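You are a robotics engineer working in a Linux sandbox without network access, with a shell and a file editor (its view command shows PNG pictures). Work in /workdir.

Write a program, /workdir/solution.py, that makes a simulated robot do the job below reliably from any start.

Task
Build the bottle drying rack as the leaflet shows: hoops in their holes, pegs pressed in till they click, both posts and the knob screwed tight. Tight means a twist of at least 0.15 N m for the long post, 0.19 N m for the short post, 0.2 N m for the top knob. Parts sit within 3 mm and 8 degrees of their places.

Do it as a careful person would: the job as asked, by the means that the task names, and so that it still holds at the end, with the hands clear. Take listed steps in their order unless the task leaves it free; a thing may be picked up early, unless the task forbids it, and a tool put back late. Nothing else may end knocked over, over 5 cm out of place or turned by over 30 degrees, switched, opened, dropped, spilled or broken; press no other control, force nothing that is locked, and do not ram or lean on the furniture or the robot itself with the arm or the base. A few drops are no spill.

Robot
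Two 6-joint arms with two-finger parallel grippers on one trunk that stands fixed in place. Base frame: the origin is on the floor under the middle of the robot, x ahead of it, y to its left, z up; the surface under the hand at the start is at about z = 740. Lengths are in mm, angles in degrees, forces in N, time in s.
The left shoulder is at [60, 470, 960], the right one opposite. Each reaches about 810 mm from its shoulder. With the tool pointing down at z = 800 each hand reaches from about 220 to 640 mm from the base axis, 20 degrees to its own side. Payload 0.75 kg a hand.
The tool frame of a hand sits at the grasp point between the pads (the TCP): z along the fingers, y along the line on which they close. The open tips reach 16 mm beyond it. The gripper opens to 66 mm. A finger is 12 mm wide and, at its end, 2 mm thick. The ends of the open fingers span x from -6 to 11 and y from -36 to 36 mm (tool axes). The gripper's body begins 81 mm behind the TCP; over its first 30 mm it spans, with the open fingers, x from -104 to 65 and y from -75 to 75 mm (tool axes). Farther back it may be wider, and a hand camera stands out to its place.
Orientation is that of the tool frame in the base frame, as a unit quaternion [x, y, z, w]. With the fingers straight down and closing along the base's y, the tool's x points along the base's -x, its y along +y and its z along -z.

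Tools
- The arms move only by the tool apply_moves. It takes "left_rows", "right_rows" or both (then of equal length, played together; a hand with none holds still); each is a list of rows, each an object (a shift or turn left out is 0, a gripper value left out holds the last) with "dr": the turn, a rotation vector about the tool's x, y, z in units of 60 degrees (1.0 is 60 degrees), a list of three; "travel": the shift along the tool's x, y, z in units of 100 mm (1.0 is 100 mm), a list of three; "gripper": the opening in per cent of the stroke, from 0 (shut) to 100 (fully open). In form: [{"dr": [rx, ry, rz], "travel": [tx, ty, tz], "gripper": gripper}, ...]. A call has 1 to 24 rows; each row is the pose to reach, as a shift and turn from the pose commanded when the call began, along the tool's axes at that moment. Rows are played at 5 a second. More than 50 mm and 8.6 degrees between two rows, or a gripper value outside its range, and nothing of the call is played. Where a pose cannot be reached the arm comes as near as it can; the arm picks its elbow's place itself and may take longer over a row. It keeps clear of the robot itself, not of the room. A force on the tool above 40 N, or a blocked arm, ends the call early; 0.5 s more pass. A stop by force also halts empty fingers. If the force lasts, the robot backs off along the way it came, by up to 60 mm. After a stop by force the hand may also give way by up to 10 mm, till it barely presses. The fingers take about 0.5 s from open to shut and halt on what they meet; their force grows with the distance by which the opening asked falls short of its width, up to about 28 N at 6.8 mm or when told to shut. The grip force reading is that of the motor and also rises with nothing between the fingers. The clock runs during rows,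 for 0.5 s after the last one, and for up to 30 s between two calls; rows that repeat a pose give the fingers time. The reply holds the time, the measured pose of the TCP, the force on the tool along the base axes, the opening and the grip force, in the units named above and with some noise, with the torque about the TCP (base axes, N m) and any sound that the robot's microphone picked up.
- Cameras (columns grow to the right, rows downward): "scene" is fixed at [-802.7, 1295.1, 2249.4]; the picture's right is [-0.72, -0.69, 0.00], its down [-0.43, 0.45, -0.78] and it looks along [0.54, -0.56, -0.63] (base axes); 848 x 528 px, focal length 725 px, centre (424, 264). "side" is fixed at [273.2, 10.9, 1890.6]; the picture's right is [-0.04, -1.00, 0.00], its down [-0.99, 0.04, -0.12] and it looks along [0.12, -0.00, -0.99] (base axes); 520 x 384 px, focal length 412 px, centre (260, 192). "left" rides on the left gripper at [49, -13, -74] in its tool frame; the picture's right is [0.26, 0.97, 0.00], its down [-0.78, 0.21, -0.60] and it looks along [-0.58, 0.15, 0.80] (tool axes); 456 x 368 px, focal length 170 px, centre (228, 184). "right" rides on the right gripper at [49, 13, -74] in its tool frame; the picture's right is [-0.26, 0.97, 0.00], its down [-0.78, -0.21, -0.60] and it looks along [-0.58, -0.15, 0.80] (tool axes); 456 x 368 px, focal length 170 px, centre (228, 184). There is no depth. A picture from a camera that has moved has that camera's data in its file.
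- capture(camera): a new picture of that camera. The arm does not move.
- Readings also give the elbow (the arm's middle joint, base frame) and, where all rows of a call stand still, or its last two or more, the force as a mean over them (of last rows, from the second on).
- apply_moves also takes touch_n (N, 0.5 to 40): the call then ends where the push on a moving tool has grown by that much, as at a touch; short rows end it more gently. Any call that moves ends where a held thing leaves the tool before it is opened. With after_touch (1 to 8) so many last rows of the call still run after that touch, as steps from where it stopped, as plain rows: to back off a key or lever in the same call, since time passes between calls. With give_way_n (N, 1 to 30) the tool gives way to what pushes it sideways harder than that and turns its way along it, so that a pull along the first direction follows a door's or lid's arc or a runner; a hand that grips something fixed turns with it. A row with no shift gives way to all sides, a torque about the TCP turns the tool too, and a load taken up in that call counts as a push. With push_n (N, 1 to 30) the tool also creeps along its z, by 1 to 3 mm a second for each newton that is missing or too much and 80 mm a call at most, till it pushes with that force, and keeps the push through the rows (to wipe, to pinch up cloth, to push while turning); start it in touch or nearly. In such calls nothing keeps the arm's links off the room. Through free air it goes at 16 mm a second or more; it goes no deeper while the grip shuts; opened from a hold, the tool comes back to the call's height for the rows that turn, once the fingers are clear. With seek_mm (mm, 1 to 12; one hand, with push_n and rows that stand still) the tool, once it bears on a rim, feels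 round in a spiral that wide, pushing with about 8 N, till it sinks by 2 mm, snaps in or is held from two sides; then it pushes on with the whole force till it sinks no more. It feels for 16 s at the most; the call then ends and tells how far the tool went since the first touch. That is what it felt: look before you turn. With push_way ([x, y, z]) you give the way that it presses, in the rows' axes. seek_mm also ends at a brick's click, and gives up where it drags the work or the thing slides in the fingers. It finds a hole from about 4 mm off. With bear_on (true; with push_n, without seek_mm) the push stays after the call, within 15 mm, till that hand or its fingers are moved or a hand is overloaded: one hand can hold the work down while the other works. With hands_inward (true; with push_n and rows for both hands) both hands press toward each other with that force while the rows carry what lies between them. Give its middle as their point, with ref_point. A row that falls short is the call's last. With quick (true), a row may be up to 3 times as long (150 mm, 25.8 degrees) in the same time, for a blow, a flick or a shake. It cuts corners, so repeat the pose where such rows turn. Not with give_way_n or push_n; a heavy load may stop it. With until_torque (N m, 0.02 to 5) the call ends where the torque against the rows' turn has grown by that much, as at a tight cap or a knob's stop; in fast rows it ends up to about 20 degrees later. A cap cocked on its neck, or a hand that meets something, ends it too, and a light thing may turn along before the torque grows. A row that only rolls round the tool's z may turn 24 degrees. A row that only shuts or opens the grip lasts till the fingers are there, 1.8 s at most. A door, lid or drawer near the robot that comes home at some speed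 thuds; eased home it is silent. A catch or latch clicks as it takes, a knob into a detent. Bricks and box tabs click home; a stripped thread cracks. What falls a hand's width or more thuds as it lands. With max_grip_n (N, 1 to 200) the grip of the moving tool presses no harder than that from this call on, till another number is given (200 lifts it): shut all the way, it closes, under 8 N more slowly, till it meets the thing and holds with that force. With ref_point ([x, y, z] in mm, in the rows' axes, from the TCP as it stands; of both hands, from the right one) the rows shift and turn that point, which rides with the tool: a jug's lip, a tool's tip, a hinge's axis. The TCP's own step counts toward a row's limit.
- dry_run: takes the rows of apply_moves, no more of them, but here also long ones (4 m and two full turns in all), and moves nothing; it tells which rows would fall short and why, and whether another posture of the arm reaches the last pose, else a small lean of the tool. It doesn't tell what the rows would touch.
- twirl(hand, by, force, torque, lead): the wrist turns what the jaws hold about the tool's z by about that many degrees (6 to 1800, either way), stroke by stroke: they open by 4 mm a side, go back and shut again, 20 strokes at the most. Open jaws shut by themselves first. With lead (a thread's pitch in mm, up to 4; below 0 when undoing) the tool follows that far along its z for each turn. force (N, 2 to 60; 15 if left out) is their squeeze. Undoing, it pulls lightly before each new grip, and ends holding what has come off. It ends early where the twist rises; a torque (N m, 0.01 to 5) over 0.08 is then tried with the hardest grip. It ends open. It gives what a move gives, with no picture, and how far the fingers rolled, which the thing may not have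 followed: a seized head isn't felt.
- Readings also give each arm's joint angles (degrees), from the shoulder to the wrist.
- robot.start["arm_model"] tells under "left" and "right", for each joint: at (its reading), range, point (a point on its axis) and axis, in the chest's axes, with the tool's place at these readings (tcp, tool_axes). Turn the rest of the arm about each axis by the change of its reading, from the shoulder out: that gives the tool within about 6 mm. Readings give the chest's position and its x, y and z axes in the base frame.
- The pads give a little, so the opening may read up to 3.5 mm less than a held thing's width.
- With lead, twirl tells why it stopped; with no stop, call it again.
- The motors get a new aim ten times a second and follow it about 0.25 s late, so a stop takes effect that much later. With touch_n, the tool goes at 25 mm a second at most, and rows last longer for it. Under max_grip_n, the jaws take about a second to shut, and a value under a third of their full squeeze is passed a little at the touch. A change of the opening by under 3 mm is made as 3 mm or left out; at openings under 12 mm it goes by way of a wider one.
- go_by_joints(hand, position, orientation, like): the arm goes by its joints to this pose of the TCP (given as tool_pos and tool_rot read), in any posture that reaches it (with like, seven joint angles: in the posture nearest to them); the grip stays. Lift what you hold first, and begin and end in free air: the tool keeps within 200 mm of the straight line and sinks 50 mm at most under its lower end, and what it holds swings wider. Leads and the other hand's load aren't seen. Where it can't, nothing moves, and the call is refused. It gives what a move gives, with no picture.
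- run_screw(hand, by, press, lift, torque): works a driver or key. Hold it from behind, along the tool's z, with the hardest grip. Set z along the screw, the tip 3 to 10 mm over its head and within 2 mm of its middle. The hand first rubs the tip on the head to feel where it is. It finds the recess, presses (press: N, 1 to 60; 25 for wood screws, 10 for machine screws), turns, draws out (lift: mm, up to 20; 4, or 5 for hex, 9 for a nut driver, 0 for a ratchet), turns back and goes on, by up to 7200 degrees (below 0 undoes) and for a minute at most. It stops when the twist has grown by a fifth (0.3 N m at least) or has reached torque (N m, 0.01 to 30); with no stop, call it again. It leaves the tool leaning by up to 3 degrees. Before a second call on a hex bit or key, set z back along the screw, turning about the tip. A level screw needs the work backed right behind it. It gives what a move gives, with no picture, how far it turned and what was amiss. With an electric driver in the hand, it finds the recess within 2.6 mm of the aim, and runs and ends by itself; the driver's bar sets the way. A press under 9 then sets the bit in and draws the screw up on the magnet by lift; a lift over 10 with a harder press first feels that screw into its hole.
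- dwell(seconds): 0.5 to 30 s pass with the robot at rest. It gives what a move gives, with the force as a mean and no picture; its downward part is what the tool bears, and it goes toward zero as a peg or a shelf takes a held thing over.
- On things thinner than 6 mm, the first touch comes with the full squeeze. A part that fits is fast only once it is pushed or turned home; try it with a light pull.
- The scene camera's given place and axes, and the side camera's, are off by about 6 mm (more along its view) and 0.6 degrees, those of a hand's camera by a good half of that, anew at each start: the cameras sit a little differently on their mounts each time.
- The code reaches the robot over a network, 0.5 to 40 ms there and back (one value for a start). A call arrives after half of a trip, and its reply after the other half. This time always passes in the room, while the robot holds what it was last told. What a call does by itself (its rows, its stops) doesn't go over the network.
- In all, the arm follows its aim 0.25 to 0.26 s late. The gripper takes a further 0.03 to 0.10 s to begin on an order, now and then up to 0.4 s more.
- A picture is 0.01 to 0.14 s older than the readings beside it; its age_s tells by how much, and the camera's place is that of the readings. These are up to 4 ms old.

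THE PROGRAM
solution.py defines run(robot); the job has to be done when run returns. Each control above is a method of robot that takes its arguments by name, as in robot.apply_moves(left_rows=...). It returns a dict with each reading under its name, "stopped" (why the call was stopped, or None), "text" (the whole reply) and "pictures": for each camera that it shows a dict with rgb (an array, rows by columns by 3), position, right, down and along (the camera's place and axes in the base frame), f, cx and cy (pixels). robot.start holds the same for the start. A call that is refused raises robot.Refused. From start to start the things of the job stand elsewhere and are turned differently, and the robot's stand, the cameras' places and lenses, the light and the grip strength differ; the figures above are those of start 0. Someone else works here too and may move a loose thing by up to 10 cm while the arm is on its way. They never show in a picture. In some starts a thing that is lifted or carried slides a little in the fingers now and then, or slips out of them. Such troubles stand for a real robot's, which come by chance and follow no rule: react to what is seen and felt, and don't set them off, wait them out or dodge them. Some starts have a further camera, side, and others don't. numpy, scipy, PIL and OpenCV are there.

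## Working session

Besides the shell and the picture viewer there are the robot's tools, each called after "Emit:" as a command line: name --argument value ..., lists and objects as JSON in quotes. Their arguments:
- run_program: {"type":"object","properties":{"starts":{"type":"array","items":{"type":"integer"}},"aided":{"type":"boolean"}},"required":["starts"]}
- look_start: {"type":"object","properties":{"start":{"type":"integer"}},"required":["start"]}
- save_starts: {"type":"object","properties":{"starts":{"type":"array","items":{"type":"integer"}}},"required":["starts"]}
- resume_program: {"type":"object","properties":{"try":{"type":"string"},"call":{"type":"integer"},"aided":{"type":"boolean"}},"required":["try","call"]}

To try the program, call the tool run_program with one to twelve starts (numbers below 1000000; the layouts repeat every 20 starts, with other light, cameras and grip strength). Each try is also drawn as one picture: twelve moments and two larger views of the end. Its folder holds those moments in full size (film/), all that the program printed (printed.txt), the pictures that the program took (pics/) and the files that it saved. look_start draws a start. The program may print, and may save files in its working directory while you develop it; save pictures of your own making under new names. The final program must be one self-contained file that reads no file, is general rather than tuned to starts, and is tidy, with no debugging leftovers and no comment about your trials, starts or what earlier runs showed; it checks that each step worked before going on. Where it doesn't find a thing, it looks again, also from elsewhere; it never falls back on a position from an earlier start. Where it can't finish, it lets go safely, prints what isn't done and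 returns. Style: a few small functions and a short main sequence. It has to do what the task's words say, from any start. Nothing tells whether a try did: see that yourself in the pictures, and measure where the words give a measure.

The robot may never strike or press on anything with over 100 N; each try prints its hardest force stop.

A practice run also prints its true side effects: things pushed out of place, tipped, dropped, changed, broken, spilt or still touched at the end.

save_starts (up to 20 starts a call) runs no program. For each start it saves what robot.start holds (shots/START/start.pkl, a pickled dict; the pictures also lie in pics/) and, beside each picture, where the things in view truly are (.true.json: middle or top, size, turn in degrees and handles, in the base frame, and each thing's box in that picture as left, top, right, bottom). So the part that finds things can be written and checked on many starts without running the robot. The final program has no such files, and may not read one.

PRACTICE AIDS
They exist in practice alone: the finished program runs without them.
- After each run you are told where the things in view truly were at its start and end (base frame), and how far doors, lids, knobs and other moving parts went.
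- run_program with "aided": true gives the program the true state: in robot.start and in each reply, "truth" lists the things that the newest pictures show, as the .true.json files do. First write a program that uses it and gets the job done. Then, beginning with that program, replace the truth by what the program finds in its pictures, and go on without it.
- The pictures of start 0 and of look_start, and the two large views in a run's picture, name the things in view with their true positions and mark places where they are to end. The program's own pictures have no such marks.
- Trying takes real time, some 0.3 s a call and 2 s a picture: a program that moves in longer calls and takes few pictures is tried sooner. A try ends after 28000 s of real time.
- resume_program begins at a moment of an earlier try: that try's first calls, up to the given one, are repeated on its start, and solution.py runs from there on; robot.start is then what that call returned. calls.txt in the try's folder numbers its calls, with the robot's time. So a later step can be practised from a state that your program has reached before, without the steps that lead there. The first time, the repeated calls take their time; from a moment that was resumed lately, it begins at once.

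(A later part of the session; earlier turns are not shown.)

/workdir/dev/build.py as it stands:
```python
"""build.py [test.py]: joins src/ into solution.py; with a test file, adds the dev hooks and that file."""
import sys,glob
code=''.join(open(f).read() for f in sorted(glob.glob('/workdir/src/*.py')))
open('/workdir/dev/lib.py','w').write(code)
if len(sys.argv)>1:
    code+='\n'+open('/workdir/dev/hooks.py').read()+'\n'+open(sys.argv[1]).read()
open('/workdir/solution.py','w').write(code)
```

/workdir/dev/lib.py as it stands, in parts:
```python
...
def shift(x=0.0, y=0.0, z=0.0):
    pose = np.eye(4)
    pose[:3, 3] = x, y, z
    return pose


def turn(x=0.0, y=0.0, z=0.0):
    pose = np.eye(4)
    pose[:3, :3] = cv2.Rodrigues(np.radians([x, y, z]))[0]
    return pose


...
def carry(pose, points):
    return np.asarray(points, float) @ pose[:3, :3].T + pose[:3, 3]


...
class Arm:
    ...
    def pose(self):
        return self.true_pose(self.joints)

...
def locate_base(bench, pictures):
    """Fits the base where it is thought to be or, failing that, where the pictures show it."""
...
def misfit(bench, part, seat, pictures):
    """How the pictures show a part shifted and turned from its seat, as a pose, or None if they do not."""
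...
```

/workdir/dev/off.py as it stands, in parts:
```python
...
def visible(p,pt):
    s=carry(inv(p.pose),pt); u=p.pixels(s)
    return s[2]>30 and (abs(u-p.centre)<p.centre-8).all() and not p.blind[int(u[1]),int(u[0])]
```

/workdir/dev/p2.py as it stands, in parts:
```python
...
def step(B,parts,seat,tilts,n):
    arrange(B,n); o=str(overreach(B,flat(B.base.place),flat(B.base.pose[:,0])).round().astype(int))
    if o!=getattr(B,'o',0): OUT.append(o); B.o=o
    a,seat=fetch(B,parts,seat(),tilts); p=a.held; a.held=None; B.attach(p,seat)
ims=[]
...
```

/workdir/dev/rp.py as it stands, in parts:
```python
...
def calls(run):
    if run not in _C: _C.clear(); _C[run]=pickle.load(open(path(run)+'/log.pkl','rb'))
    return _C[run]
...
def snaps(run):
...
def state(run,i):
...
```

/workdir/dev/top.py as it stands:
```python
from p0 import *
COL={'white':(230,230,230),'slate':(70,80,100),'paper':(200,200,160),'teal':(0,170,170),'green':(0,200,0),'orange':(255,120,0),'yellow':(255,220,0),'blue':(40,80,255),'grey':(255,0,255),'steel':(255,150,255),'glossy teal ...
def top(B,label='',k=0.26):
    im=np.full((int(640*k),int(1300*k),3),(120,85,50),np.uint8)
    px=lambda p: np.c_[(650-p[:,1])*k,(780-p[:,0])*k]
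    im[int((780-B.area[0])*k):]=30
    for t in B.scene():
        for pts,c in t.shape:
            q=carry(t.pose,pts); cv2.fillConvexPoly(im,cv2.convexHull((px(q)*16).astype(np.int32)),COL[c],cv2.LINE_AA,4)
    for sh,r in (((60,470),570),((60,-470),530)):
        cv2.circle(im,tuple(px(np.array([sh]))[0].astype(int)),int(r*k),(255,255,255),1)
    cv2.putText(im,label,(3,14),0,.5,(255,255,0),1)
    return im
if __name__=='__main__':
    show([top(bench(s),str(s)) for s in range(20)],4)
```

```bash
cd /workdir/dev && sed -i 's/B.attach(p,seat)/p.seat=seat/' p2.py && (python3 p2.py 0 1 2 3 4 5 6 7 8 9 > /tmp/pa.txt 2>&1 & python3 p2.py 10 11 12 13 14 15 16 17 18 19 > /tmp/pb.txt 2>&1; wait); cat /tmp/pa.txt /tmp/pb.txt | sed 's/\[[ 0-9]*\]//g; s/  */ /g' | cut -c1-220; cat > q5.py <<'E'
from rp import *
for run,lo,hi in (('016_start104',265,300),('016_start103',330,440),('016_start109',1130,1140),('016_start100',1209,1240),('016_start117',450,485)):
    C=calls(run)
    for i in sorted(snaps(run)):
        if lo<=i<=hi:
            B,a,p=state(run,i)
            m=carry(B.base.pose,(100,-47,40))
            if not visible(p,m) or not 200<norm(p.pose[:3,3]-m)<400: continue
            try: locate_base(B,[p])
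            except Trouble: continue
            out=[]
            for h in sorted(B.hoops,key=lambda h:h.seat[0,3]):
                e=misfit(B,h,h.seat,[p]); out.append(None if e is None else round(float(carry(h.seat@e,h.middle)[0]-h.seat[0,3]),1))
            b=[x for x in p.truth if x['name']=='rack base'][0]; P=inv(shift(*b['centre'])@turn(z=b['yaw']))
            print(run,i,out,sorted((round(float(carry(P,x['centre'])[0])),x['tilt']) for x in p.truth if 'hoop' in x['name']))
E
python3 q5.py
```

```text
 0 dl0 dr12 h24f h8 h0 o0 o0 o0 g16/95 g16/95 g8/95 l0 y0 s48 >up s0 b0 t0 2s
 1 dl12 dr24 h8 h8 h0 dl0 dl0 o0 o0 o0 g8/95 g0/95 g0/95 l0 y0 s64 >up s0 b0 t0 8s
 2 s64 >up dr0 dr24 dr0 h16 h8 h8 o0 o0 o0 g24/95 g16/95 g16/95 l0 y0 s0 b0 t0 6s
 3 t0 >up dl12 dr0 h16 h0 h0 dr0 dr0 dr12 dr0 dr12 dr0 dr12 dr0 dl24 dr0 dl0 o8 o0 o0 g24/95 g8/95 g0/95 l0 y0 s64 >up s0 b0 t0 10s
 4 dr0 h8 h0 h0 o0 o0 o0 g0/95 g0/95 g0/95 l0 y0 s100f >LY s64 >up s0 b0 t0 2s
 5 h0 h0 h0 t8 >up dr0 dr24 dr0 dl24 dl12 o8 o0 o0 g24/95 g16/95 g8/95 l0 y0 s64 >up s0 b0 t0 4s
 6 dr0 dl0 dr0 h16 h8 h8 o0 o0 o0 g24/95 g16/95 g16/95 l0 y0 s0 b0 t0 2s
 7 s48 >up dl24 dr12 h16 h8 h8 dr0 dl12 o8 o0 o0 g24/95 g8/95 g0/95 l0 y0 s0 b0 t0 4s
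 8 t0 >up dr24 dr0 dr24 dr0 h16 h16 h8 dr0 dr24 dr0 dr12 dr24 o16 o0 o0 g32/95 g16/95 g8/95 l0 y0 s120f >LY s64 >up s0 b0 t0 11s
 9 dr0 dl12 dr0 h16 h16 h8 dr0 dl12 o8 o0 o0 g24/95 g8/95 g0/95 l0 y0 s48 >up s0 b0 t0 6s
10 s64 >up dr0 h16 h8 h0 o0 o0 o0 g8/95 g8/95 g0/95 l0 y0 s0 b0 t0 2s
11 s56f >up dr0 h8 h0 h0 o0 o0 o0 g0/95 g0/95 g0/95 l0 y0 s0 b0 t0 2s
12 s64 >up dr0 h16 h0 h0 o0 o0 o0 g0/95 g0/95 g0/95 l0 y0 s0 b0 t0 3s
13 dr0 dl0 dr0 h16 h8 h0 o0 o0 o0 g24/95 g16/95 g16/95 l0 y0 s48 >up s0 b0 t0 3s
14 dl0 dr24 h24 h8 h8 dr12 dl0 o0 o0 o0 g16/95 g0/95 g0/95 l0 y0 s130 >LY s48 >up s0 b0 t0 8s
15 dl0 dr12 h16 h8 h0 o0 o0 o0 g8/95 g0/95 g0/95 l0 y0 s64 >up s0 b0 t0 3s
16 t32 >up dr0 dl12 dr0 h16 h16f h8 dr0 dl12 o0 o0 o0 g24/95 g16/95 g8/95 l0 y0 s0 b0 t0 11s
17 dr0 dl0 dr0 h16 h8 h8 dr0 dl0 o8 o0 o0 g24/95 g8/95 g0/95 l0 y0 s90f >LY s64 >up s0 b0 t0 7s
18 dr12 h16 h0 h0 o0 o0 o0 g0/95 g0/95 g0/95 l0 y0 s48 >up s0 b0 t0 1s
19 dr0 dl0 dr0 h16 h8 h8 o0 o0 o0 g24/95 g16/95 g16/95 l0 y0 s0 b0 t0 5s
016_start104 286 [0.4, 0.3, -4.2] [(59, 0), (100, 0), (136, 6)]
016_start103 349 [-0.1, 4.5, -0.2] [(60, 0), (104, 6), (140, 0)]
016_start103 353 [0.3, 0.5, None] [(60, 0), (104, 6), (140, 0)]
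016_start103 355 [0.6, None, None] [(60, 0), (104, 6), (140, 0)]
016_start103 377 [-0.6, 4.2, -0.8] [(60, 0), (104, 6), (140, 0)]
016_start103 379 [0.2, 4.9, -0.3] [(60, 0), (104, 6), (140, 0)]
016_start103 410 [-0.2, 4.0, -0.6] [(60, 0), (104, 6), (140, 0)]
016_start103 412 [-0.4, 3.5, -0.9] [(60, 0), (104, 6), (140, 0)]
016_start103 414 [0.4, 4.8, 0.0] [(60, 0), (104, 6), (140, 0)]
016_start100 1215 [-0.2, 0.1, 0.2] [(60, 2), (100, 2), (140, 2)]
016_start100 1219 [-0.5, -0.0, 0.2] [(60, 2), (100, 2), (140, 2)]
016_start100 1227 [0.3, 0.5, 0.0] [(60, 2), (100, 2), (140, 2)]
016_start100 1229 [-0.4, -0.0, None] [(60, 2), (100, 2), (140, 2)]
016_start117 450 [-0.3, 0.0, -0.0] [(59, 0), (100, 0), (140, 0)]
016_start117 471 [0.2, 0.1, 0.2] [(59, 0), (100, 0), (140, 0)]
```

```bash
cd /workdir && echo "ATTEMPTS=3" > dev/t1.py && python3 dev/build.py dev/t1.py
```

```text
(no output)
```

Emit:
run_program --starts '[2,4,5,7,10,11,12,15,16,17]' --aided true

```text
start 2: the program ran to its end; ended at 1100 s after 646 calls; force stops 0; side effects: none; picture: runs/019_start2/film.png
truly, at the start (base frame, mm): rack base middle [426.0, -90.0, 755.0], turned -84.0 degrees; lid hoop middle [327.0, 353.0, 783.0], turned -91.0 degrees; lid hoop middle [326.0, 283.0, 783.0], turned -91.0 degrees; lid hoop middle [325.0, 213.0, 783.0], turned -91.0 degrees; yellow crown middle [372.0, -383.0, 761.0], turned 104.0 degrees; blue crown middle [388.0, -481.0, 761.0], turned 177.0 degrees; long green peg middle [492.0, 352.0, 817.0], turned -91.0 degrees; long green peg middle [491.0, 282.0, 817.0], turned -91.0 degrees; long green peg middle [490.0, 212.0, 817.0], turned -91.0 degrees; short orange peg middle [422.0, 352.0, 789.0], turned -91.0 degrees; short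 orange peg middle [421.0, 282.0, 789.0], turned -91.0 degrees; short orange peg middle [420.0, 212.0, 789.0], turned -91.0 degrees; long post middle [475.0, -345.0, 804.0], turned -90.0 degrees; short post middle [274.0, -130.0, 753.0], turned 99.0 degrees; top knob middle [417.0, -574.0, 756.0], turned 22.0 degrees; peg insert middle [396.0, 282.0, 749.0], turned -91.0 degrees
truly, at the end (base frame, mm): rack base middle [468.0, -236.0, 759.0], turned 162.0 degrees; lid hoop middle [425.0, -171.0, 796.0], turned 162.0 degrees; lid hoop middle [387.0, -159.0, 796.0], turned 162.0 degrees; lid hoop middle [349.0, -147.0, 796.0], turned 162.0 degrees; yellow crown middle [357.0, -238.0, 873.0], turned 71.0 degrees; blue crown middle [358.0, -236.0, 942.0], turned 169.0 degrees; long green peg middle [592.0, -324.0, 835.0], turned 173.0 degrees; long green peg middle [530.0, -305.0, 835.0], turned 159.0 degrees; long green peg middle [468.0, -285.0, 835.0], turned 160.0 degrees; short orange peg middle [620.0, -235.0, 803.0], turned 178.0 degrees; short orange peg middle [558.0, -215.0, 803.0], turned 177.0 degrees; short orange peg middle [496.0, -196.0, 803.0], turned 174.0 degrees; long post middle [356.0, -240.0, 822.0], turned -62.0 degrees; short post middle [357.0, -236.0, 910.0], turned -50.0 degrees; top knob middle [358.0, -234.0, 956.0], turned -92.0 degrees; tree insert middle [377.0, -433.0, 744.0], turned -91.0 degrees
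screw_on: the rack base is not where it was seen
screw_on: the rack base is not where it was seen
straighten_hoops: the rack base is not where it was seen

start 4: the program ran to its end; ended at 802 s after 476 calls; force stops 0; side effects: none; picture: runs/019_start4/film.png
truly, at the start (base frame, mm): rack base middle [382.0, 36.0, 755.0], turned -93.0 degrees; lid hoop middle [293.0, 451.0, 783.0], turned -88.0 degrees; lid hoop middle [295.0, 381.0, 783.0], turned -88.0 degrees; lid hoop middle [297.0, 311.0, 783.0], turned -88.0 degrees; yellow crown middle [335.0, -275.0, 761.0], turned -90.0 degrees; blue crown middle [355.0, -385.0, 761.0], turned -90.0 degrees; long green peg middle [458.0, 455.0, 817.0], turned -88.0 degrees; long green peg middle [460.0, 385.0, 817.0], turned -88.0 degrees; long green peg middle [461.0, 315.0, 817.0], turned -88.0 degrees; short orange peg middle [388.0, 453.0, 789.0], turned -88.0 degrees; short orange peg middle [390.0, 383.0, 789.0], turned -88.0 degrees; short orange peg middle [391.0, 313.0, 789.0], turned -88.0 degrees; long post middle [475.0, -245.0, 804.0], turned -90.0 degrees; short post middle [595.0, -287.0, 753.0], turned 132.0 degrees; top knob middle [361.0, -499.0, 756.0], turned 97.0 degrees; peg insert middle [365.0, 383.0, 749.0], turned -88.0 degrees
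truly, at the end (base frame, mm): 
screw_on: the rack base is not where it was seen
screw_on: the rack base is not where it was seen
screw_on: the rack base is not where it was seen
Not done: screw_on failed 3 times. Not in place: [blue crown, top knob, short post]

start 5: the program ran to its end; ended at 431 s after 242 calls; force stops 0; side effects: none; picture: runs/019_start5/film.png
truly, at the start (base frame, mm): rack base middle [464.0, -21.0, 755.0], turned -179.0 degrees; lid hoop middle [368.0, 347.0, 783.0], turned -103.0 degrees; lid hoop middle [352.0, 279.0, 783.0], turned -103.0 degrees; lid hoop middle [336.0, 210.0, 783.0], turned -103.0 degrees; yellow crown middle [404.0, -351.0, 761.0], turned -16.0 degrees; blue crown middle [449.0, -476.0, 761.0], turned 140.0 degrees; long green peg middle [528.0, 310.0, 817.0], turned -103.0 degrees; long green peg middle [513.0, 242.0, 817.0], turned -103.0 degrees; long green peg middle [497.0, 173.0, 817.0], turned -103.0 degrees; short orange peg middle [460.0, 326.0, 789.0], turned -103.0 degrees; short orange peg middle [444.0, 257.0, 789.0], turned -103.0 degrees; short orange peg middle [429.0, 189.0, 789.0], turned -103.0 degrees; long post middle [525.0, -345.0, 804.0], turned -90.0 degrees; short post middle [455.0, -615.0, 753.0], turned 123.0 degrees; top knob middle [610.0, -242.0, 756.0], turned -56.0 degrees; peg insert middle [420.0, 263.0, 749.0], turned -103.0 degrees
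truly, at the end (base frame, mm): rack base middle [459.0, -77.0, 755.0], turned -132.0 degrees; lid hoop middle [333.0, -148.0, 795.0], turned -132.0 degrees; lid hoop middle [360.0, -118.0, 795.0], turned -132.0 degrees; lid hoop middle [386.0, -89.0, 795.0], turned -132.0 degrees; yellow crown middle [404.0, -351.0, 761.0], turned -16.0 degrees; blue crown middle [449.0, -476.0, 761.0], turned 140.0 degrees; long green peg middle [527.0, 310.0, 817.0], turned -103.0 degrees; long green peg middle [512.0, 242.0, 817.0], turned -103.0 degrees; long green peg middle [496.0, 173.0, 817.0], turned -103.0 degrees; short orange peg middle [459.0, 326.0, 789.0], turned -103.0 degrees; short orange peg middle [444.0, 257.0, 789.0], turned -103.0 degrees; short orange peg middle [428.0, 189.0, 789.0], turned -103.0 degrees; long post middle [525.0, -345.0, 804.0], turned -90.0 degrees; short post middle [455.0, -615.0, 753.0], turned 123.0 degrees; top knob middle [581.0, -582.0, 756.0], turned -102.0 degrees; tree insert middle [440.0, -420.0, 744.0], turned -90.0 degrees
press_peg: the rack base is not where it was seen
press_peg: the rack base is not where it was seen
press_peg: the rack base is not where it was seen
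Not done: press_peg failed 3 times. Not in place: [orange peg, orange peg, orange peg, green peg, green peg, green peg, yellow crown, blue crown, top knob, long post, short post]

start 7: the program ran to its end; ended at 285 s after 157 calls; force stops 0; side effects: none; picture: runs/019_start7/film.png
truly, at the start (base frame, mm): rack base middle [494.0, -69.0, 755.0], turned -87.0 degrees; lid hoop middle [340.0, 354.0, 783.0], turned -83.0 degrees; lid hoop middle [348.0, 284.0, 783.0], turned -83.0 degrees; lid hoop middle [356.0, 215.0, 783.0], turned -83.0 degrees; yellow crown middle [385.0, -375.0, 761.0], turned -90.0 degrees; blue crown middle [405.0, -485.0, 761.0], turned -90.0 degrees; long green peg middle [503.0, 374.0, 817.0], turned -83.0 degrees; long green peg middle [512.0, 304.0, 817.0], turned -83.0 degrees; long green peg middle [520.0, 235.0, 817.0], turned -83.0 degrees; short orange peg middle [434.0, 365.0, 789.0], turned -83.0 degrees; short orange peg middle [442.0, 296.0, 789.0], turned -83.0 degrees; short orange peg middle [451.0, 226.0, 789.0], turned -83.0 degrees; long post middle [525.0, -345.0, 804.0], turned -90.0 degrees; short post middle [317.0, -163.0, 753.0], turned -160.0 degrees; top knob middle [336.0, -565.0, 756.0], turned 84.0 degrees; peg insert middle [417.0, 293.0, 749.0], turned -83.0 degrees
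truly, at the end (base frame, mm): rack base middle [494.0, -69.0, 755.0], turned -87.0 degrees; lid hoop middle [340.0, 354.0, 783.0], turned -83.0 degrees; lid hoop middle [348.0, 284.0, 783.0], turned -83.0 degrees; lid hoop middle [356.0, 215.0, 783.0], turned -83.0 degrees; yellow crown middle [385.0, -375.0, 761.0], turned -90.0 degrees; blue crown middle [405.0, -485.0, 761.0], turned -90.0 degrees; long green peg middle [503.0, 374.0, 817.0], turned -83.0 degrees; long green peg middle [512.0, 304.0, 817.0], turned -83.0 degrees; long green peg middle [520.0, 235.0, 817.0], turned -83.0 degrees; short orange peg middle [434.0, 365.0, 789.0], turned -83.0 degrees; short orange peg middle [442.0, 296.0, 789.0], turned -83.0 degrees; short orange peg middle [451.0, 226.0, 789.0], turned -83.0 degrees; long post middle [525.0, -345.0, 804.0], turned -90.0 degrees; short post middle [317.0, -163.0, 753.0], turned -160.0 degrees; top knob middle [336.0, -565.0, 756.0], turned 84.0 degrees; tree insert middle [440.0, -420.0, 744.0], turned -90.0 degrees
set_hoop: the short post is not where it was seen
set_hoop: the short post is not where it was seen
set_hoop: the short post is not where it was seen
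Not done: set_hoop failed 3 times. Not in place: [hoop, hoop, hoop, orange peg, orange peg, orange peg, green peg, green peg, green peg, yellow crown, blue crown, top knob, long post, short post]

start 10: the program ran to its end; ended at 1046 s after 631 calls; force stops 0; side effects: none; picture: runs/019_start10/film.png
truly, at the start (base frame, mm): rack base middle [434.0, -30.0, 755.0], turned -93.0 degrees; lid hoop middle [344.0, 426.0, 783.0], turned -106.0 degrees; lid hoop middle [324.0, 359.0, 783.0], turned -106.0 degrees; lid hoop middle [304.0, 292.0, 783.0], turned -106.0 degrees; yellow crown middle [342.0, -305.0, 761.0], turned -177.0 degrees; blue crown middle [384.0, -432.0, 761.0], turned 4.0 degrees; long green peg middle [502.0, 380.0, 817.0], turned -106.0 degrees; long green peg middle [482.0, 312.0, 817.0], turned -106.0 degrees; long green peg middle [463.0, 245.0, 817.0], turned -106.0 degrees; short orange peg middle [435.0, 399.0, 789.0], turned -106.0 degrees; short orange peg middle [415.0, 332.0, 789.0], turned -106.0 degrees; short orange peg middle [395.0, 265.0, 789.0], turned -106.0 degrees; long post middle [475.0, -295.0, 804.0], turned -90.0 degrees; short post middle [639.0, -252.0, 753.0], turned -125.0 degrees; top knob middle [425.0, -562.0, 756.0], turned 138.0 degrees; peg insert middle [391.0, 339.0, 749.0], turned -106.0 degrees
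truly, at the end (base frame, mm): rack base middle [355.0, 6.0, 755.0], turned -115.0 degrees; lid hoop middle [271.0, -66.0, 795.0], turned -114.0 degrees; lid hoop middle [288.0, -29.0, 795.0], turned -114.0 degrees; lid hoop middle [254.0, -102.0, 795.0], turned 66.0 degrees; yellow crown middle [348.0, -105.0, 868.0], turned -115.0 degrees; blue crown middle [349.0, -107.0, 937.0], turned 63.0 degrees; long green peg middle [434.0, 58.0, 829.0], turned -140.0 degrees; long green peg middle [461.0, 117.0, 829.0], turned -118.0 degrees; long green peg middle [407.0, -1.0, 829.0], turned -130.0 degrees; short orange peg middle [347.0, 97.0, 802.0], turned -157.0 degrees; short orange peg middle [374.0, 157.0, 802.0], turned -133.0 degrees; short orange peg middle [320.0, 38.0, 801.0], turned -145.0 degrees; long post middle [348.0, -106.0, 817.0], turned 11.0 degrees; short post middle [348.0, -106.0, 906.0], turned -174.0 degrees; top knob middle [348.0, -106.0, 951.0], turned -14.0 degrees; tree insert middle [390.0, -370.0, 744.0], turned -90.0 degrees
set_crown: the right arm stopped in row 7 (right hand): the held thing left the tool; the commanded pose is now the measured one
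set_crown: the blue crown is not where it was seen

start 11: the program ran to its end; ended at 884 s after 540 calls; force stops 0; side effects: none; picture: runs/019_start11/film.png
truly, at the start (base frame, mm): rack base middle [407.0, 87.0, 755.0], turned -88.0 degrees; lid hoop middle [295.0, 482.0, 783.0], turned -91.0 degrees; lid hoop middle [294.0, 412.0, 783.0], turned -91.0 degrees; lid hoop middle [293.0, 342.0, 783.0], turned -91.0 degrees; yellow crown middle [344.0, -204.0, 761.0], turned 69.0 degrees; blue crown middle [382.0, -326.0, 761.0], turned 161.0 degrees; long green peg middle [460.0, 480.0, 817.0], turned -91.0 degrees; long green peg middle [459.0, 410.0, 817.0], turned -91.0 degrees; long green peg middle [458.0, 340.0, 817.0], turned -91.0 degrees; short orange peg middle [390.0, 481.0, 789.0], turned -91.0 degrees; short orange peg middle [389.0, 411.0, 789.0], turned -91.0 degrees; short orange peg middle [388.0, 341.0, 789.0], turned -91.0 degrees; long post middle [475.0, -195.0, 804.0], turned -90.0 degrees; short post middle [563.0, -27.0, 753.0], turned -108.0 degrees; top knob middle [393.0, -461.0, 756.0], turned 123.0 degrees; peg insert middle [364.0, 411.0, 749.0], turned -91.0 degrees
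truly, at the end (base frame, mm): rack base middle [319.0, 54.0, 755.0], turned -101.0 degrees; lid hoop middle [262.0, 4.0, 795.0], turned -101.0 degrees; lid hoop middle [254.0, -36.0, 795.0], turned -101.0 degrees; lid hoop middle [247.0, -75.0, 795.0], turned -101.0 degrees; yellow crown middle [339.0, -57.0, 868.0], turned 78.0 degrees; blue crown middle [339.0, -57.0, 937.0], turned -102.0 degrees; long green peg middle [395.0, 187.0, 829.0], turned -102.0 degrees; long green peg middle [383.0, 123.0, 829.0], turned -159.0 degrees; long green peg middle [371.0, 59.0, 829.0], turned -134.0 degrees; short orange peg middle [301.0, 204.0, 802.0], turned -146.0 degrees; short orange peg middle [289.0, 141.0, 801.0], turned -139.0 degrees; short orange peg middle [277.0, 77.0, 802.0], turned -129.0 degrees; long post middle [339.0, -57.0, 817.0], turned 7.0 degrees; short post middle [339.0, -57.0, 906.0], turned 27.0 degrees; top knob middle [339.0, -57.0, 951.0], turned -45.0 degrees; peg insert middle [360.0, 412.0, 749.0], turned -90.0 degrees

start 12: the program ran to its end; ended at 348 s after 182 calls; force stops 0; side effects: none; picture: runs/019_start12/film.png
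truly, at the start (base frame, mm): rack base middle [450.0, -40.0, 755.0], turned -86.0 degrees; lid hoop middle [315.0, 402.0, 783.0], turned -95.0 degrees; lid hoop middle [309.0, 332.0, 783.0], turned -95.0 degrees; lid hoop middle [302.0, 262.0, 783.0], turned -95.0 degrees; yellow crown middle [335.0, -325.0, 761.0], turned -90.0 degrees; blue crown middle [355.0, -435.0, 761.0], turned -90.0 degrees; long green peg middle [479.0, 386.0, 817.0], turned -95.0 degrees; long green peg middle [473.0, 317.0, 817.0], turned -95.0 degrees; long green peg middle [467.0, 247.0, 817.0], turned -95.0 degrees; short orange peg middle [410.0, 393.0, 789.0], turned -95.0 degrees; short orange peg middle [403.0, 323.0, 789.0], turned -95.0 degrees; short orange peg middle [397.0, 253.0, 789.0], turned -95.0 degrees; long post middle [475.0, -295.0, 804.0], turned -90.0 degrees; short post middle [292.0, -27.0, 753.0], turned -145.0 degrees; top knob middle [351.0, -525.0, 756.0], turned 52.0 degrees; peg insert middle [378.0, 325.0, 749.0], turned -95.0 degrees
truly, at the end (base frame, mm): rack base middle [450.0, -40.0, 755.0], turned -86.0 degrees; lid hoop middle [315.0, 402.0, 783.0], turned -95.0 degrees; lid hoop middle [309.0, 332.0, 783.0], turned -95.0 degrees; lid hoop middle [302.0, 262.0, 783.0], turned -95.0 degrees; yellow crown middle [335.0, -325.0, 761.0], turned -90.0 degrees; blue crown middle [355.0, -435.0, 761.0], turned -90.0 degrees; long green peg middle [479.0, 386.0, 817.0], turned -95.0 degrees; long green peg middle [473.0, 317.0, 817.0], turned -95.0 degrees; long green peg middle [467.0, 247.0, 817.0], turned -95.0 degrees; short orange peg middle [410.0, 393.0, 789.0], turned -95.0 degrees; short orange peg middle [403.0, 323.0, 789.0], turned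 -95.0 degrees; short orange peg middle [397.0, 253.0, 789.0], turned -95.0 degrees; long post middle [475.0, -295.0, 804.0], turned -90.0 degrees; short post middle [292.0, -27.0, 753.0], turned -145.0 degrees; top knob middle [351.0, -525.0, 756.0], turned 52.0 degrees; peg insert middle [378.0, 325.0, 749.0], turned -95.0 degrees
count_parts: no long post is to be seen
set_hoop: the short post is not where it was seen
set_hoop: the short post is not where it was seen
set_hoop: the short post is not where it was seen
Not done: set_hoop failed 3 times. Not in place: [hoop, hoop, hoop, orange peg, orange peg, orange peg, green peg, green peg, green peg, yellow crown, blue crown, top knob, long post, short post]

start 15: the program ran to its end; ended at 949 s after 564 calls; force stops 0; side effects: none; picture: runs/019_start15/film.png
truly, at the start (base frame, mm): rack base middle [419.0, 21.0, 755.0], turned -71.0 degrees; lid hoop middle [351.0, 426.0, 783.0], turned -88.0 degrees; lid hoop middle [353.0, 356.0, 783.0], turned -88.0 degrees; lid hoop middle [355.0, 286.0, 783.0], turned -88.0 degrees; yellow crown middle [385.0, -275.0, 761.0], turned -90.0 degrees; blue crown middle [452.0, -375.0, 761.0], turned -153.0 degrees; long green peg middle [516.0, 431.0, 817.0], turned -88.0 degrees; long green peg middle [518.0, 361.0, 817.0], turned -88.0 degrees; long green peg middle [520.0, 291.0, 817.0], turned -88.0 degrees; short orange peg middle [446.0, 429.0, 789.0], turned -88.0 degrees; short orange peg middle [448.0, 359.0, 789.0], turned -88.0 degrees; short orange peg middle [450.0, 289.0, 789.0], turned -88.0 degrees; long post middle [525.0, -245.0, 804.0], turned -90.0 degrees; short post middle [480.0, -250.0, 758.0], turned -138.0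 degrees; top knob middle [361.0, -407.0, 761.0], turned -102.0 degrees; peg insert middle [423.0, 358.0, 749.0], turned -88.0 degrees
truly, at the end (base frame, mm): rack base middle [401.0, 18.0, 755.0], turned -114.0 degrees; lid hoop middle [334.0, -18.0, 795.0], turned -114.0 degrees; lid hoop middle [318.0, -54.0, 795.0], turned -114.0 degrees; lid hoop middle [301.0, -90.0, 795.0], turned 66.0 degrees; yellow crown middle [395.0, -94.0, 868.0], turned -25.0 degrees; blue crown middle [394.0, -94.0, 937.0], turned -116.0 degrees; long green peg middle [507.0, 129.0, 829.0], turned -132.0 degrees; long green peg middle [480.0, 70.0, 829.0], turned -117.0 degrees; long green peg middle [453.0, 11.0, 829.0], turned -129.0 degrees; short orange peg middle [420.0, 169.0, 802.0], turned -126.0 degrees; short orange peg middle [393.0, 109.0, 801.0], turned -130.0 degrees; short orange peg middle [366.0, 50.0, 801.0], turned -113.0 degrees; long post middle [395.0, -94.0, 817.0], turned 10.0 degrees; short post middle [395.0, -94.0, 906.0], turned 74.0 degrees; top knob middle [395.0, -94.0, 951.0], turned 81.0 degrees; peg insert middle [420.0, 360.0, 749.0], turned -88.0 degrees

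start 16: the program ran to its end; ended at 1295 s after 793 calls; force stops 0; side effects: none; picture: runs/019_start16/film.png
truly, at the start (base frame, mm): rack base middle [506.0, -49.0, 755.0], turned -94.0 degrees; lid hoop middle [421.0, 401.0, 783.0], turned -104.0 degrees; lid hoop middle [404.0, 333.0, 783.0], turned -104.0 degrees; lid hoop middle [388.0, 265.0, 783.0], turned -104.0 degrees; yellow crown middle [483.0, -331.0, 761.0], turned 171.0 degrees; blue crown middle [455.0, -435.0, 761.0], turned -90.0 degrees; long green peg middle [582.0, 361.0, 817.0], turned -104.0 degrees; long green peg middle [565.0, 293.0, 817.0], turned -104.0 degrees; long green peg middle [548.0, 225.0, 817.0], turned -104.0 degrees; short orange peg middle [514.0, 378.0, 789.0], turned -104.0 degrees; short orange peg middle [497.0, 310.0, 789.0], turned -104.0 degrees; short orange peg middle [480.0, 242.0, 789.0], turned -104.0 degrees; long post middle [575.0, -295.0, 804.0], turned -90.0 degrees; short post middle [575.0, -370.0, 784.0], turned -90.0 degrees; top knob middle [658.0, -109.0, 756.0], turned -148.0 degrees; peg insert middle [472.0, 316.0, 749.0], turned -104.0 degrees
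truly, at the end (base frame, mm): rack base middle [421.0, -32.0, 755.0], turned -101.0 degrees; lid hoop middle [364.0, -82.0, 795.0], turned -101.0 degrees; lid hoop middle [357.0, -121.0, 795.0], turned -100.0 degrees; lid hoop middle [349.0, -161.0, 795.0], turned 79.0 degrees; yellow crown middle [441.0, -143.0, 868.0], turned -102.0 degrees; blue crown middle [441.0, -143.0, 937.0], turned -13.0 degrees; long green peg middle [497.0, 101.0, 829.0], turned -128.0 degrees; long green peg middle [485.0, 37.0, 829.0], turned -142.0 degrees; long green peg middle [473.0, -26.0, 829.0], turned -132.0 degrees; short orange peg middle [404.0, 119.0, 802.0], turned -125.0 degrees; short orange peg middle [392.0, 55.0, 801.0], turned -129.0 degrees; short orange peg middle [380.0, -9.0, 801.0], turned -127.0 degrees; long post middle [441.0, -142.0, 817.0], turned -7.0 degrees; short post middle [441.0, -142.0, 906.0], turned -3.0 degrees; top knob middle [441.0, -142.0, 951.0], turned 164.0 degrees; tree insert middle [490.0, -366.0, 744.0], turned -90.0 degrees
screw_on: the rack base is not where it was seen

start 17: the program ran to its end; ended at 846 s after 495 calls; force stops 2, the hardest at 40 N; side effects: dr upper is still touched; picture: runs/019_start17/film.png
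truly, at the start (base frame, mm): rack base middle [450.0, -71.0, 755.0], turned -81.0 degrees; lid hoop middle [302.0, 338.0, 783.0], turned -89.0 degrees; lid hoop middle [303.0, 268.0, 783.0], turned -89.0 degrees; lid hoop middle [304.0, 198.0, 783.0], turned -89.0 degrees; yellow crown middle [385.0, -381.0, 761.0], turned -13.0 degrees; blue crown middle [346.0, -484.0, 761.0], turned -91.0 degrees; long green peg middle [467.0, 340.0, 817.0], turned -89.0 degrees; long green peg middle [468.0, 270.0, 817.0], turned -89.0 degrees; long green peg middle [469.0, 200.0, 817.0], turned -89.0 degrees; short orange peg middle [397.0, 339.0, 789.0], turned -89.0 degrees; short orange peg middle [398.0, 269.0, 789.0], turned -89.0 degrees; short orange peg middle [399.0, 199.0, 789.0], turned -89.0 degrees; long post middle [470.0, -347.0, 804.0], turned -91.0 degrees; short post middle [345.0, -342.0, 758.0], turned -176.0 degrees; top knob middle [466.0, -497.0, 761.0], turned -91.0 degrees; peg insert middle [373.0, 269.0, 749.0], turned -89.0 degrees
truly, at the end (base frame, mm): rack base middle [328.0, -73.0, 755.0], turned -101.0 degrees; lid hoop middle [271.0, -123.0, 795.0], turned -101.0 degrees; lid hoop middle [263.0, -162.0, 795.0], turned -101.0 degrees; lid hoop middle [255.0, -201.0, 795.0], turned -101.0 degrees; yellow crown middle [348.0, -183.0, 868.0], turned 25.0 degrees; blue crown middle [347.0, -484.0, 761.0], turned -91.0 degrees; long green peg middle [405.0, 60.0, 829.0], turned -151.0 degrees; long green peg middle [393.0, -4.0, 829.0], turned -101.0 degrees; long green peg middle [380.0, -68.0, 829.0], turned -132.0 degrees; short orange peg middle [312.0, 78.0, 801.0], turned -134.0 degrees; short orange peg middle [299.0, 14.0, 801.0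], turned -124.0 degrees; short orange peg middle [287.0, -49.0, 802.0], turned -119.0 degrees; long post middle [347.0, -184.0, 817.0], turned 15.0 degrees; short post middle [444.0, -636.0, 791.0], turned -15.0 degrees; top knob middle [466.0, -497.0, 761.0], turned -91.0 degrees; tree insert middle [383.0, -420.0, 744.0], turned -91.0 degrees
screw_on: the right arm stopped in row 5 (right hand): the force on the tool passed its limit at 40 N (the readings are from after the stop); the commanded pose is now the measured one
screw_on: the right arm stopped in row 6 (right hand): the force on the tool passed its limit at 40 N (the readings are from after the stop); the commanded pose is now the measured one
screw_on: the rack base is not where it was seen
Not done: screw_on failed 3 times. Not in place: [blue crown, top knob, short post]
Not parked: the short post has slipped out
```

```bash
cd /workdir; python3 dev/st.py 019 | cut -c1-500
```

```text
  2 P DDD h h2 h o@13 o@13 o@13 g@16 g@13 g@13 lp (3:0.40 ) y sp (3:0.36 y-1) b [508 start_thread the rack base is not where it was seen] [514 recover the rack base is not where it was seen] tk (6:0.42 y-1b7) [612 straighten_hoops the rack base is not where it was seen] END | 646 1100
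  4 D h2 h2 h PINCH o@13 o@13 o@13 g@16 g@19 g@16 lp (3:0.31 ) y P P [448 start_thread the rack base is not where it was seen] {453 ['heard: thud, thud'] None} [458 start_thread the rack base is not where it was seen] [464 recover the rack base is not where it was seen] P END | 476 802
  5 h h h P D [143 drag the rack base is not where it was seen] DD [199 drag the rack base is not where it was seen] D [241 drag the rack base is not where it was seen] END | 242 430
  7 [60 pick the short post is not where it was seen] [106 pick the short post is not where it was seen] [152 pick the short post is not where it was seen] END | 157 285
 10 P DD h h h o@13 o@13 o@13 g@16 g@13 g@13 lp (3:0.34 ) {366 ['heard: thud']  7 (right hand): the held thing left the tool} [366 move the right arm stopped in row 7 (right hand): the held t] y sp (3:0.33 y0) [483 pick the blue crown is not where it was seen] b tk (6:0.40 y0b-2) END | 631 1046
 11 P D h h h o@13 o@13 o@13 g@13 g@13 g@13 lp (3:0.36 ) y sp (3:0.32 y-1) b tk (6:0.47 y-1b-1) END | 540 884
 12 [47 count_parts no long post is to be seen] [87 pick the short post is not where it was seen] [132 pick the short post is not where it was seen] [177 pick the short post is not where it was seen] END | 182 348
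 15 DD h h h o@16 o2@13 o@13 g@13 g@13 g@13 lp (3:0.32 ) y P sp (3:0.25 y0) b tk (6:0.38 y-1b-2) END | 564 949
 16 P DDD h h h DDDDD o@13 o2@16 o@13 g@13 g@13 g2@13 lp (5:0.13,0.12,0.24 ) y [556 start_thread the rack base is not where it was seen] sp (3:0.20 y0) b tk (7:0.13,0.28 y-1b-2) PINCH PINCH END | 793 1294
 17 DDDDDD h h h DD o@19 o@13 o@10 g@13 g@13 g@13 lp (3:0.36 ) y P {451 []  5 (right hand): the force on the tool passed its limit at 40 N (th} [451 move the right arm stopped in row 5 (right hand): the force ] {464 []  6 (right hand): the force on the tool passed its limit at 40 N (th} [464 move the right arm stopped in row 6 (right hand): the force ] [489 start_thread the rack base is not where it was seen] P [495 check_grip the short post has slipped out] END | 495 846
```

```bash
cd /workdir && ls && wc -l src/*
```

```text
dev
pics
runs
shots
solution.py
src
start0
view
   93 src/10_geometry.py
  148 src/20_shapes.py
  211 src/30_vision.py
   67 src/35_search.py
  163 src/40_arm.py
   88 src/45_calibration.py
  159 src/50_world.py
  246 src/60_handling.py
   72 src/62_survey.py
  168 src/65_base.py
  224 src/70_steps.py
   78 src/80_main.py
 1717 total
```

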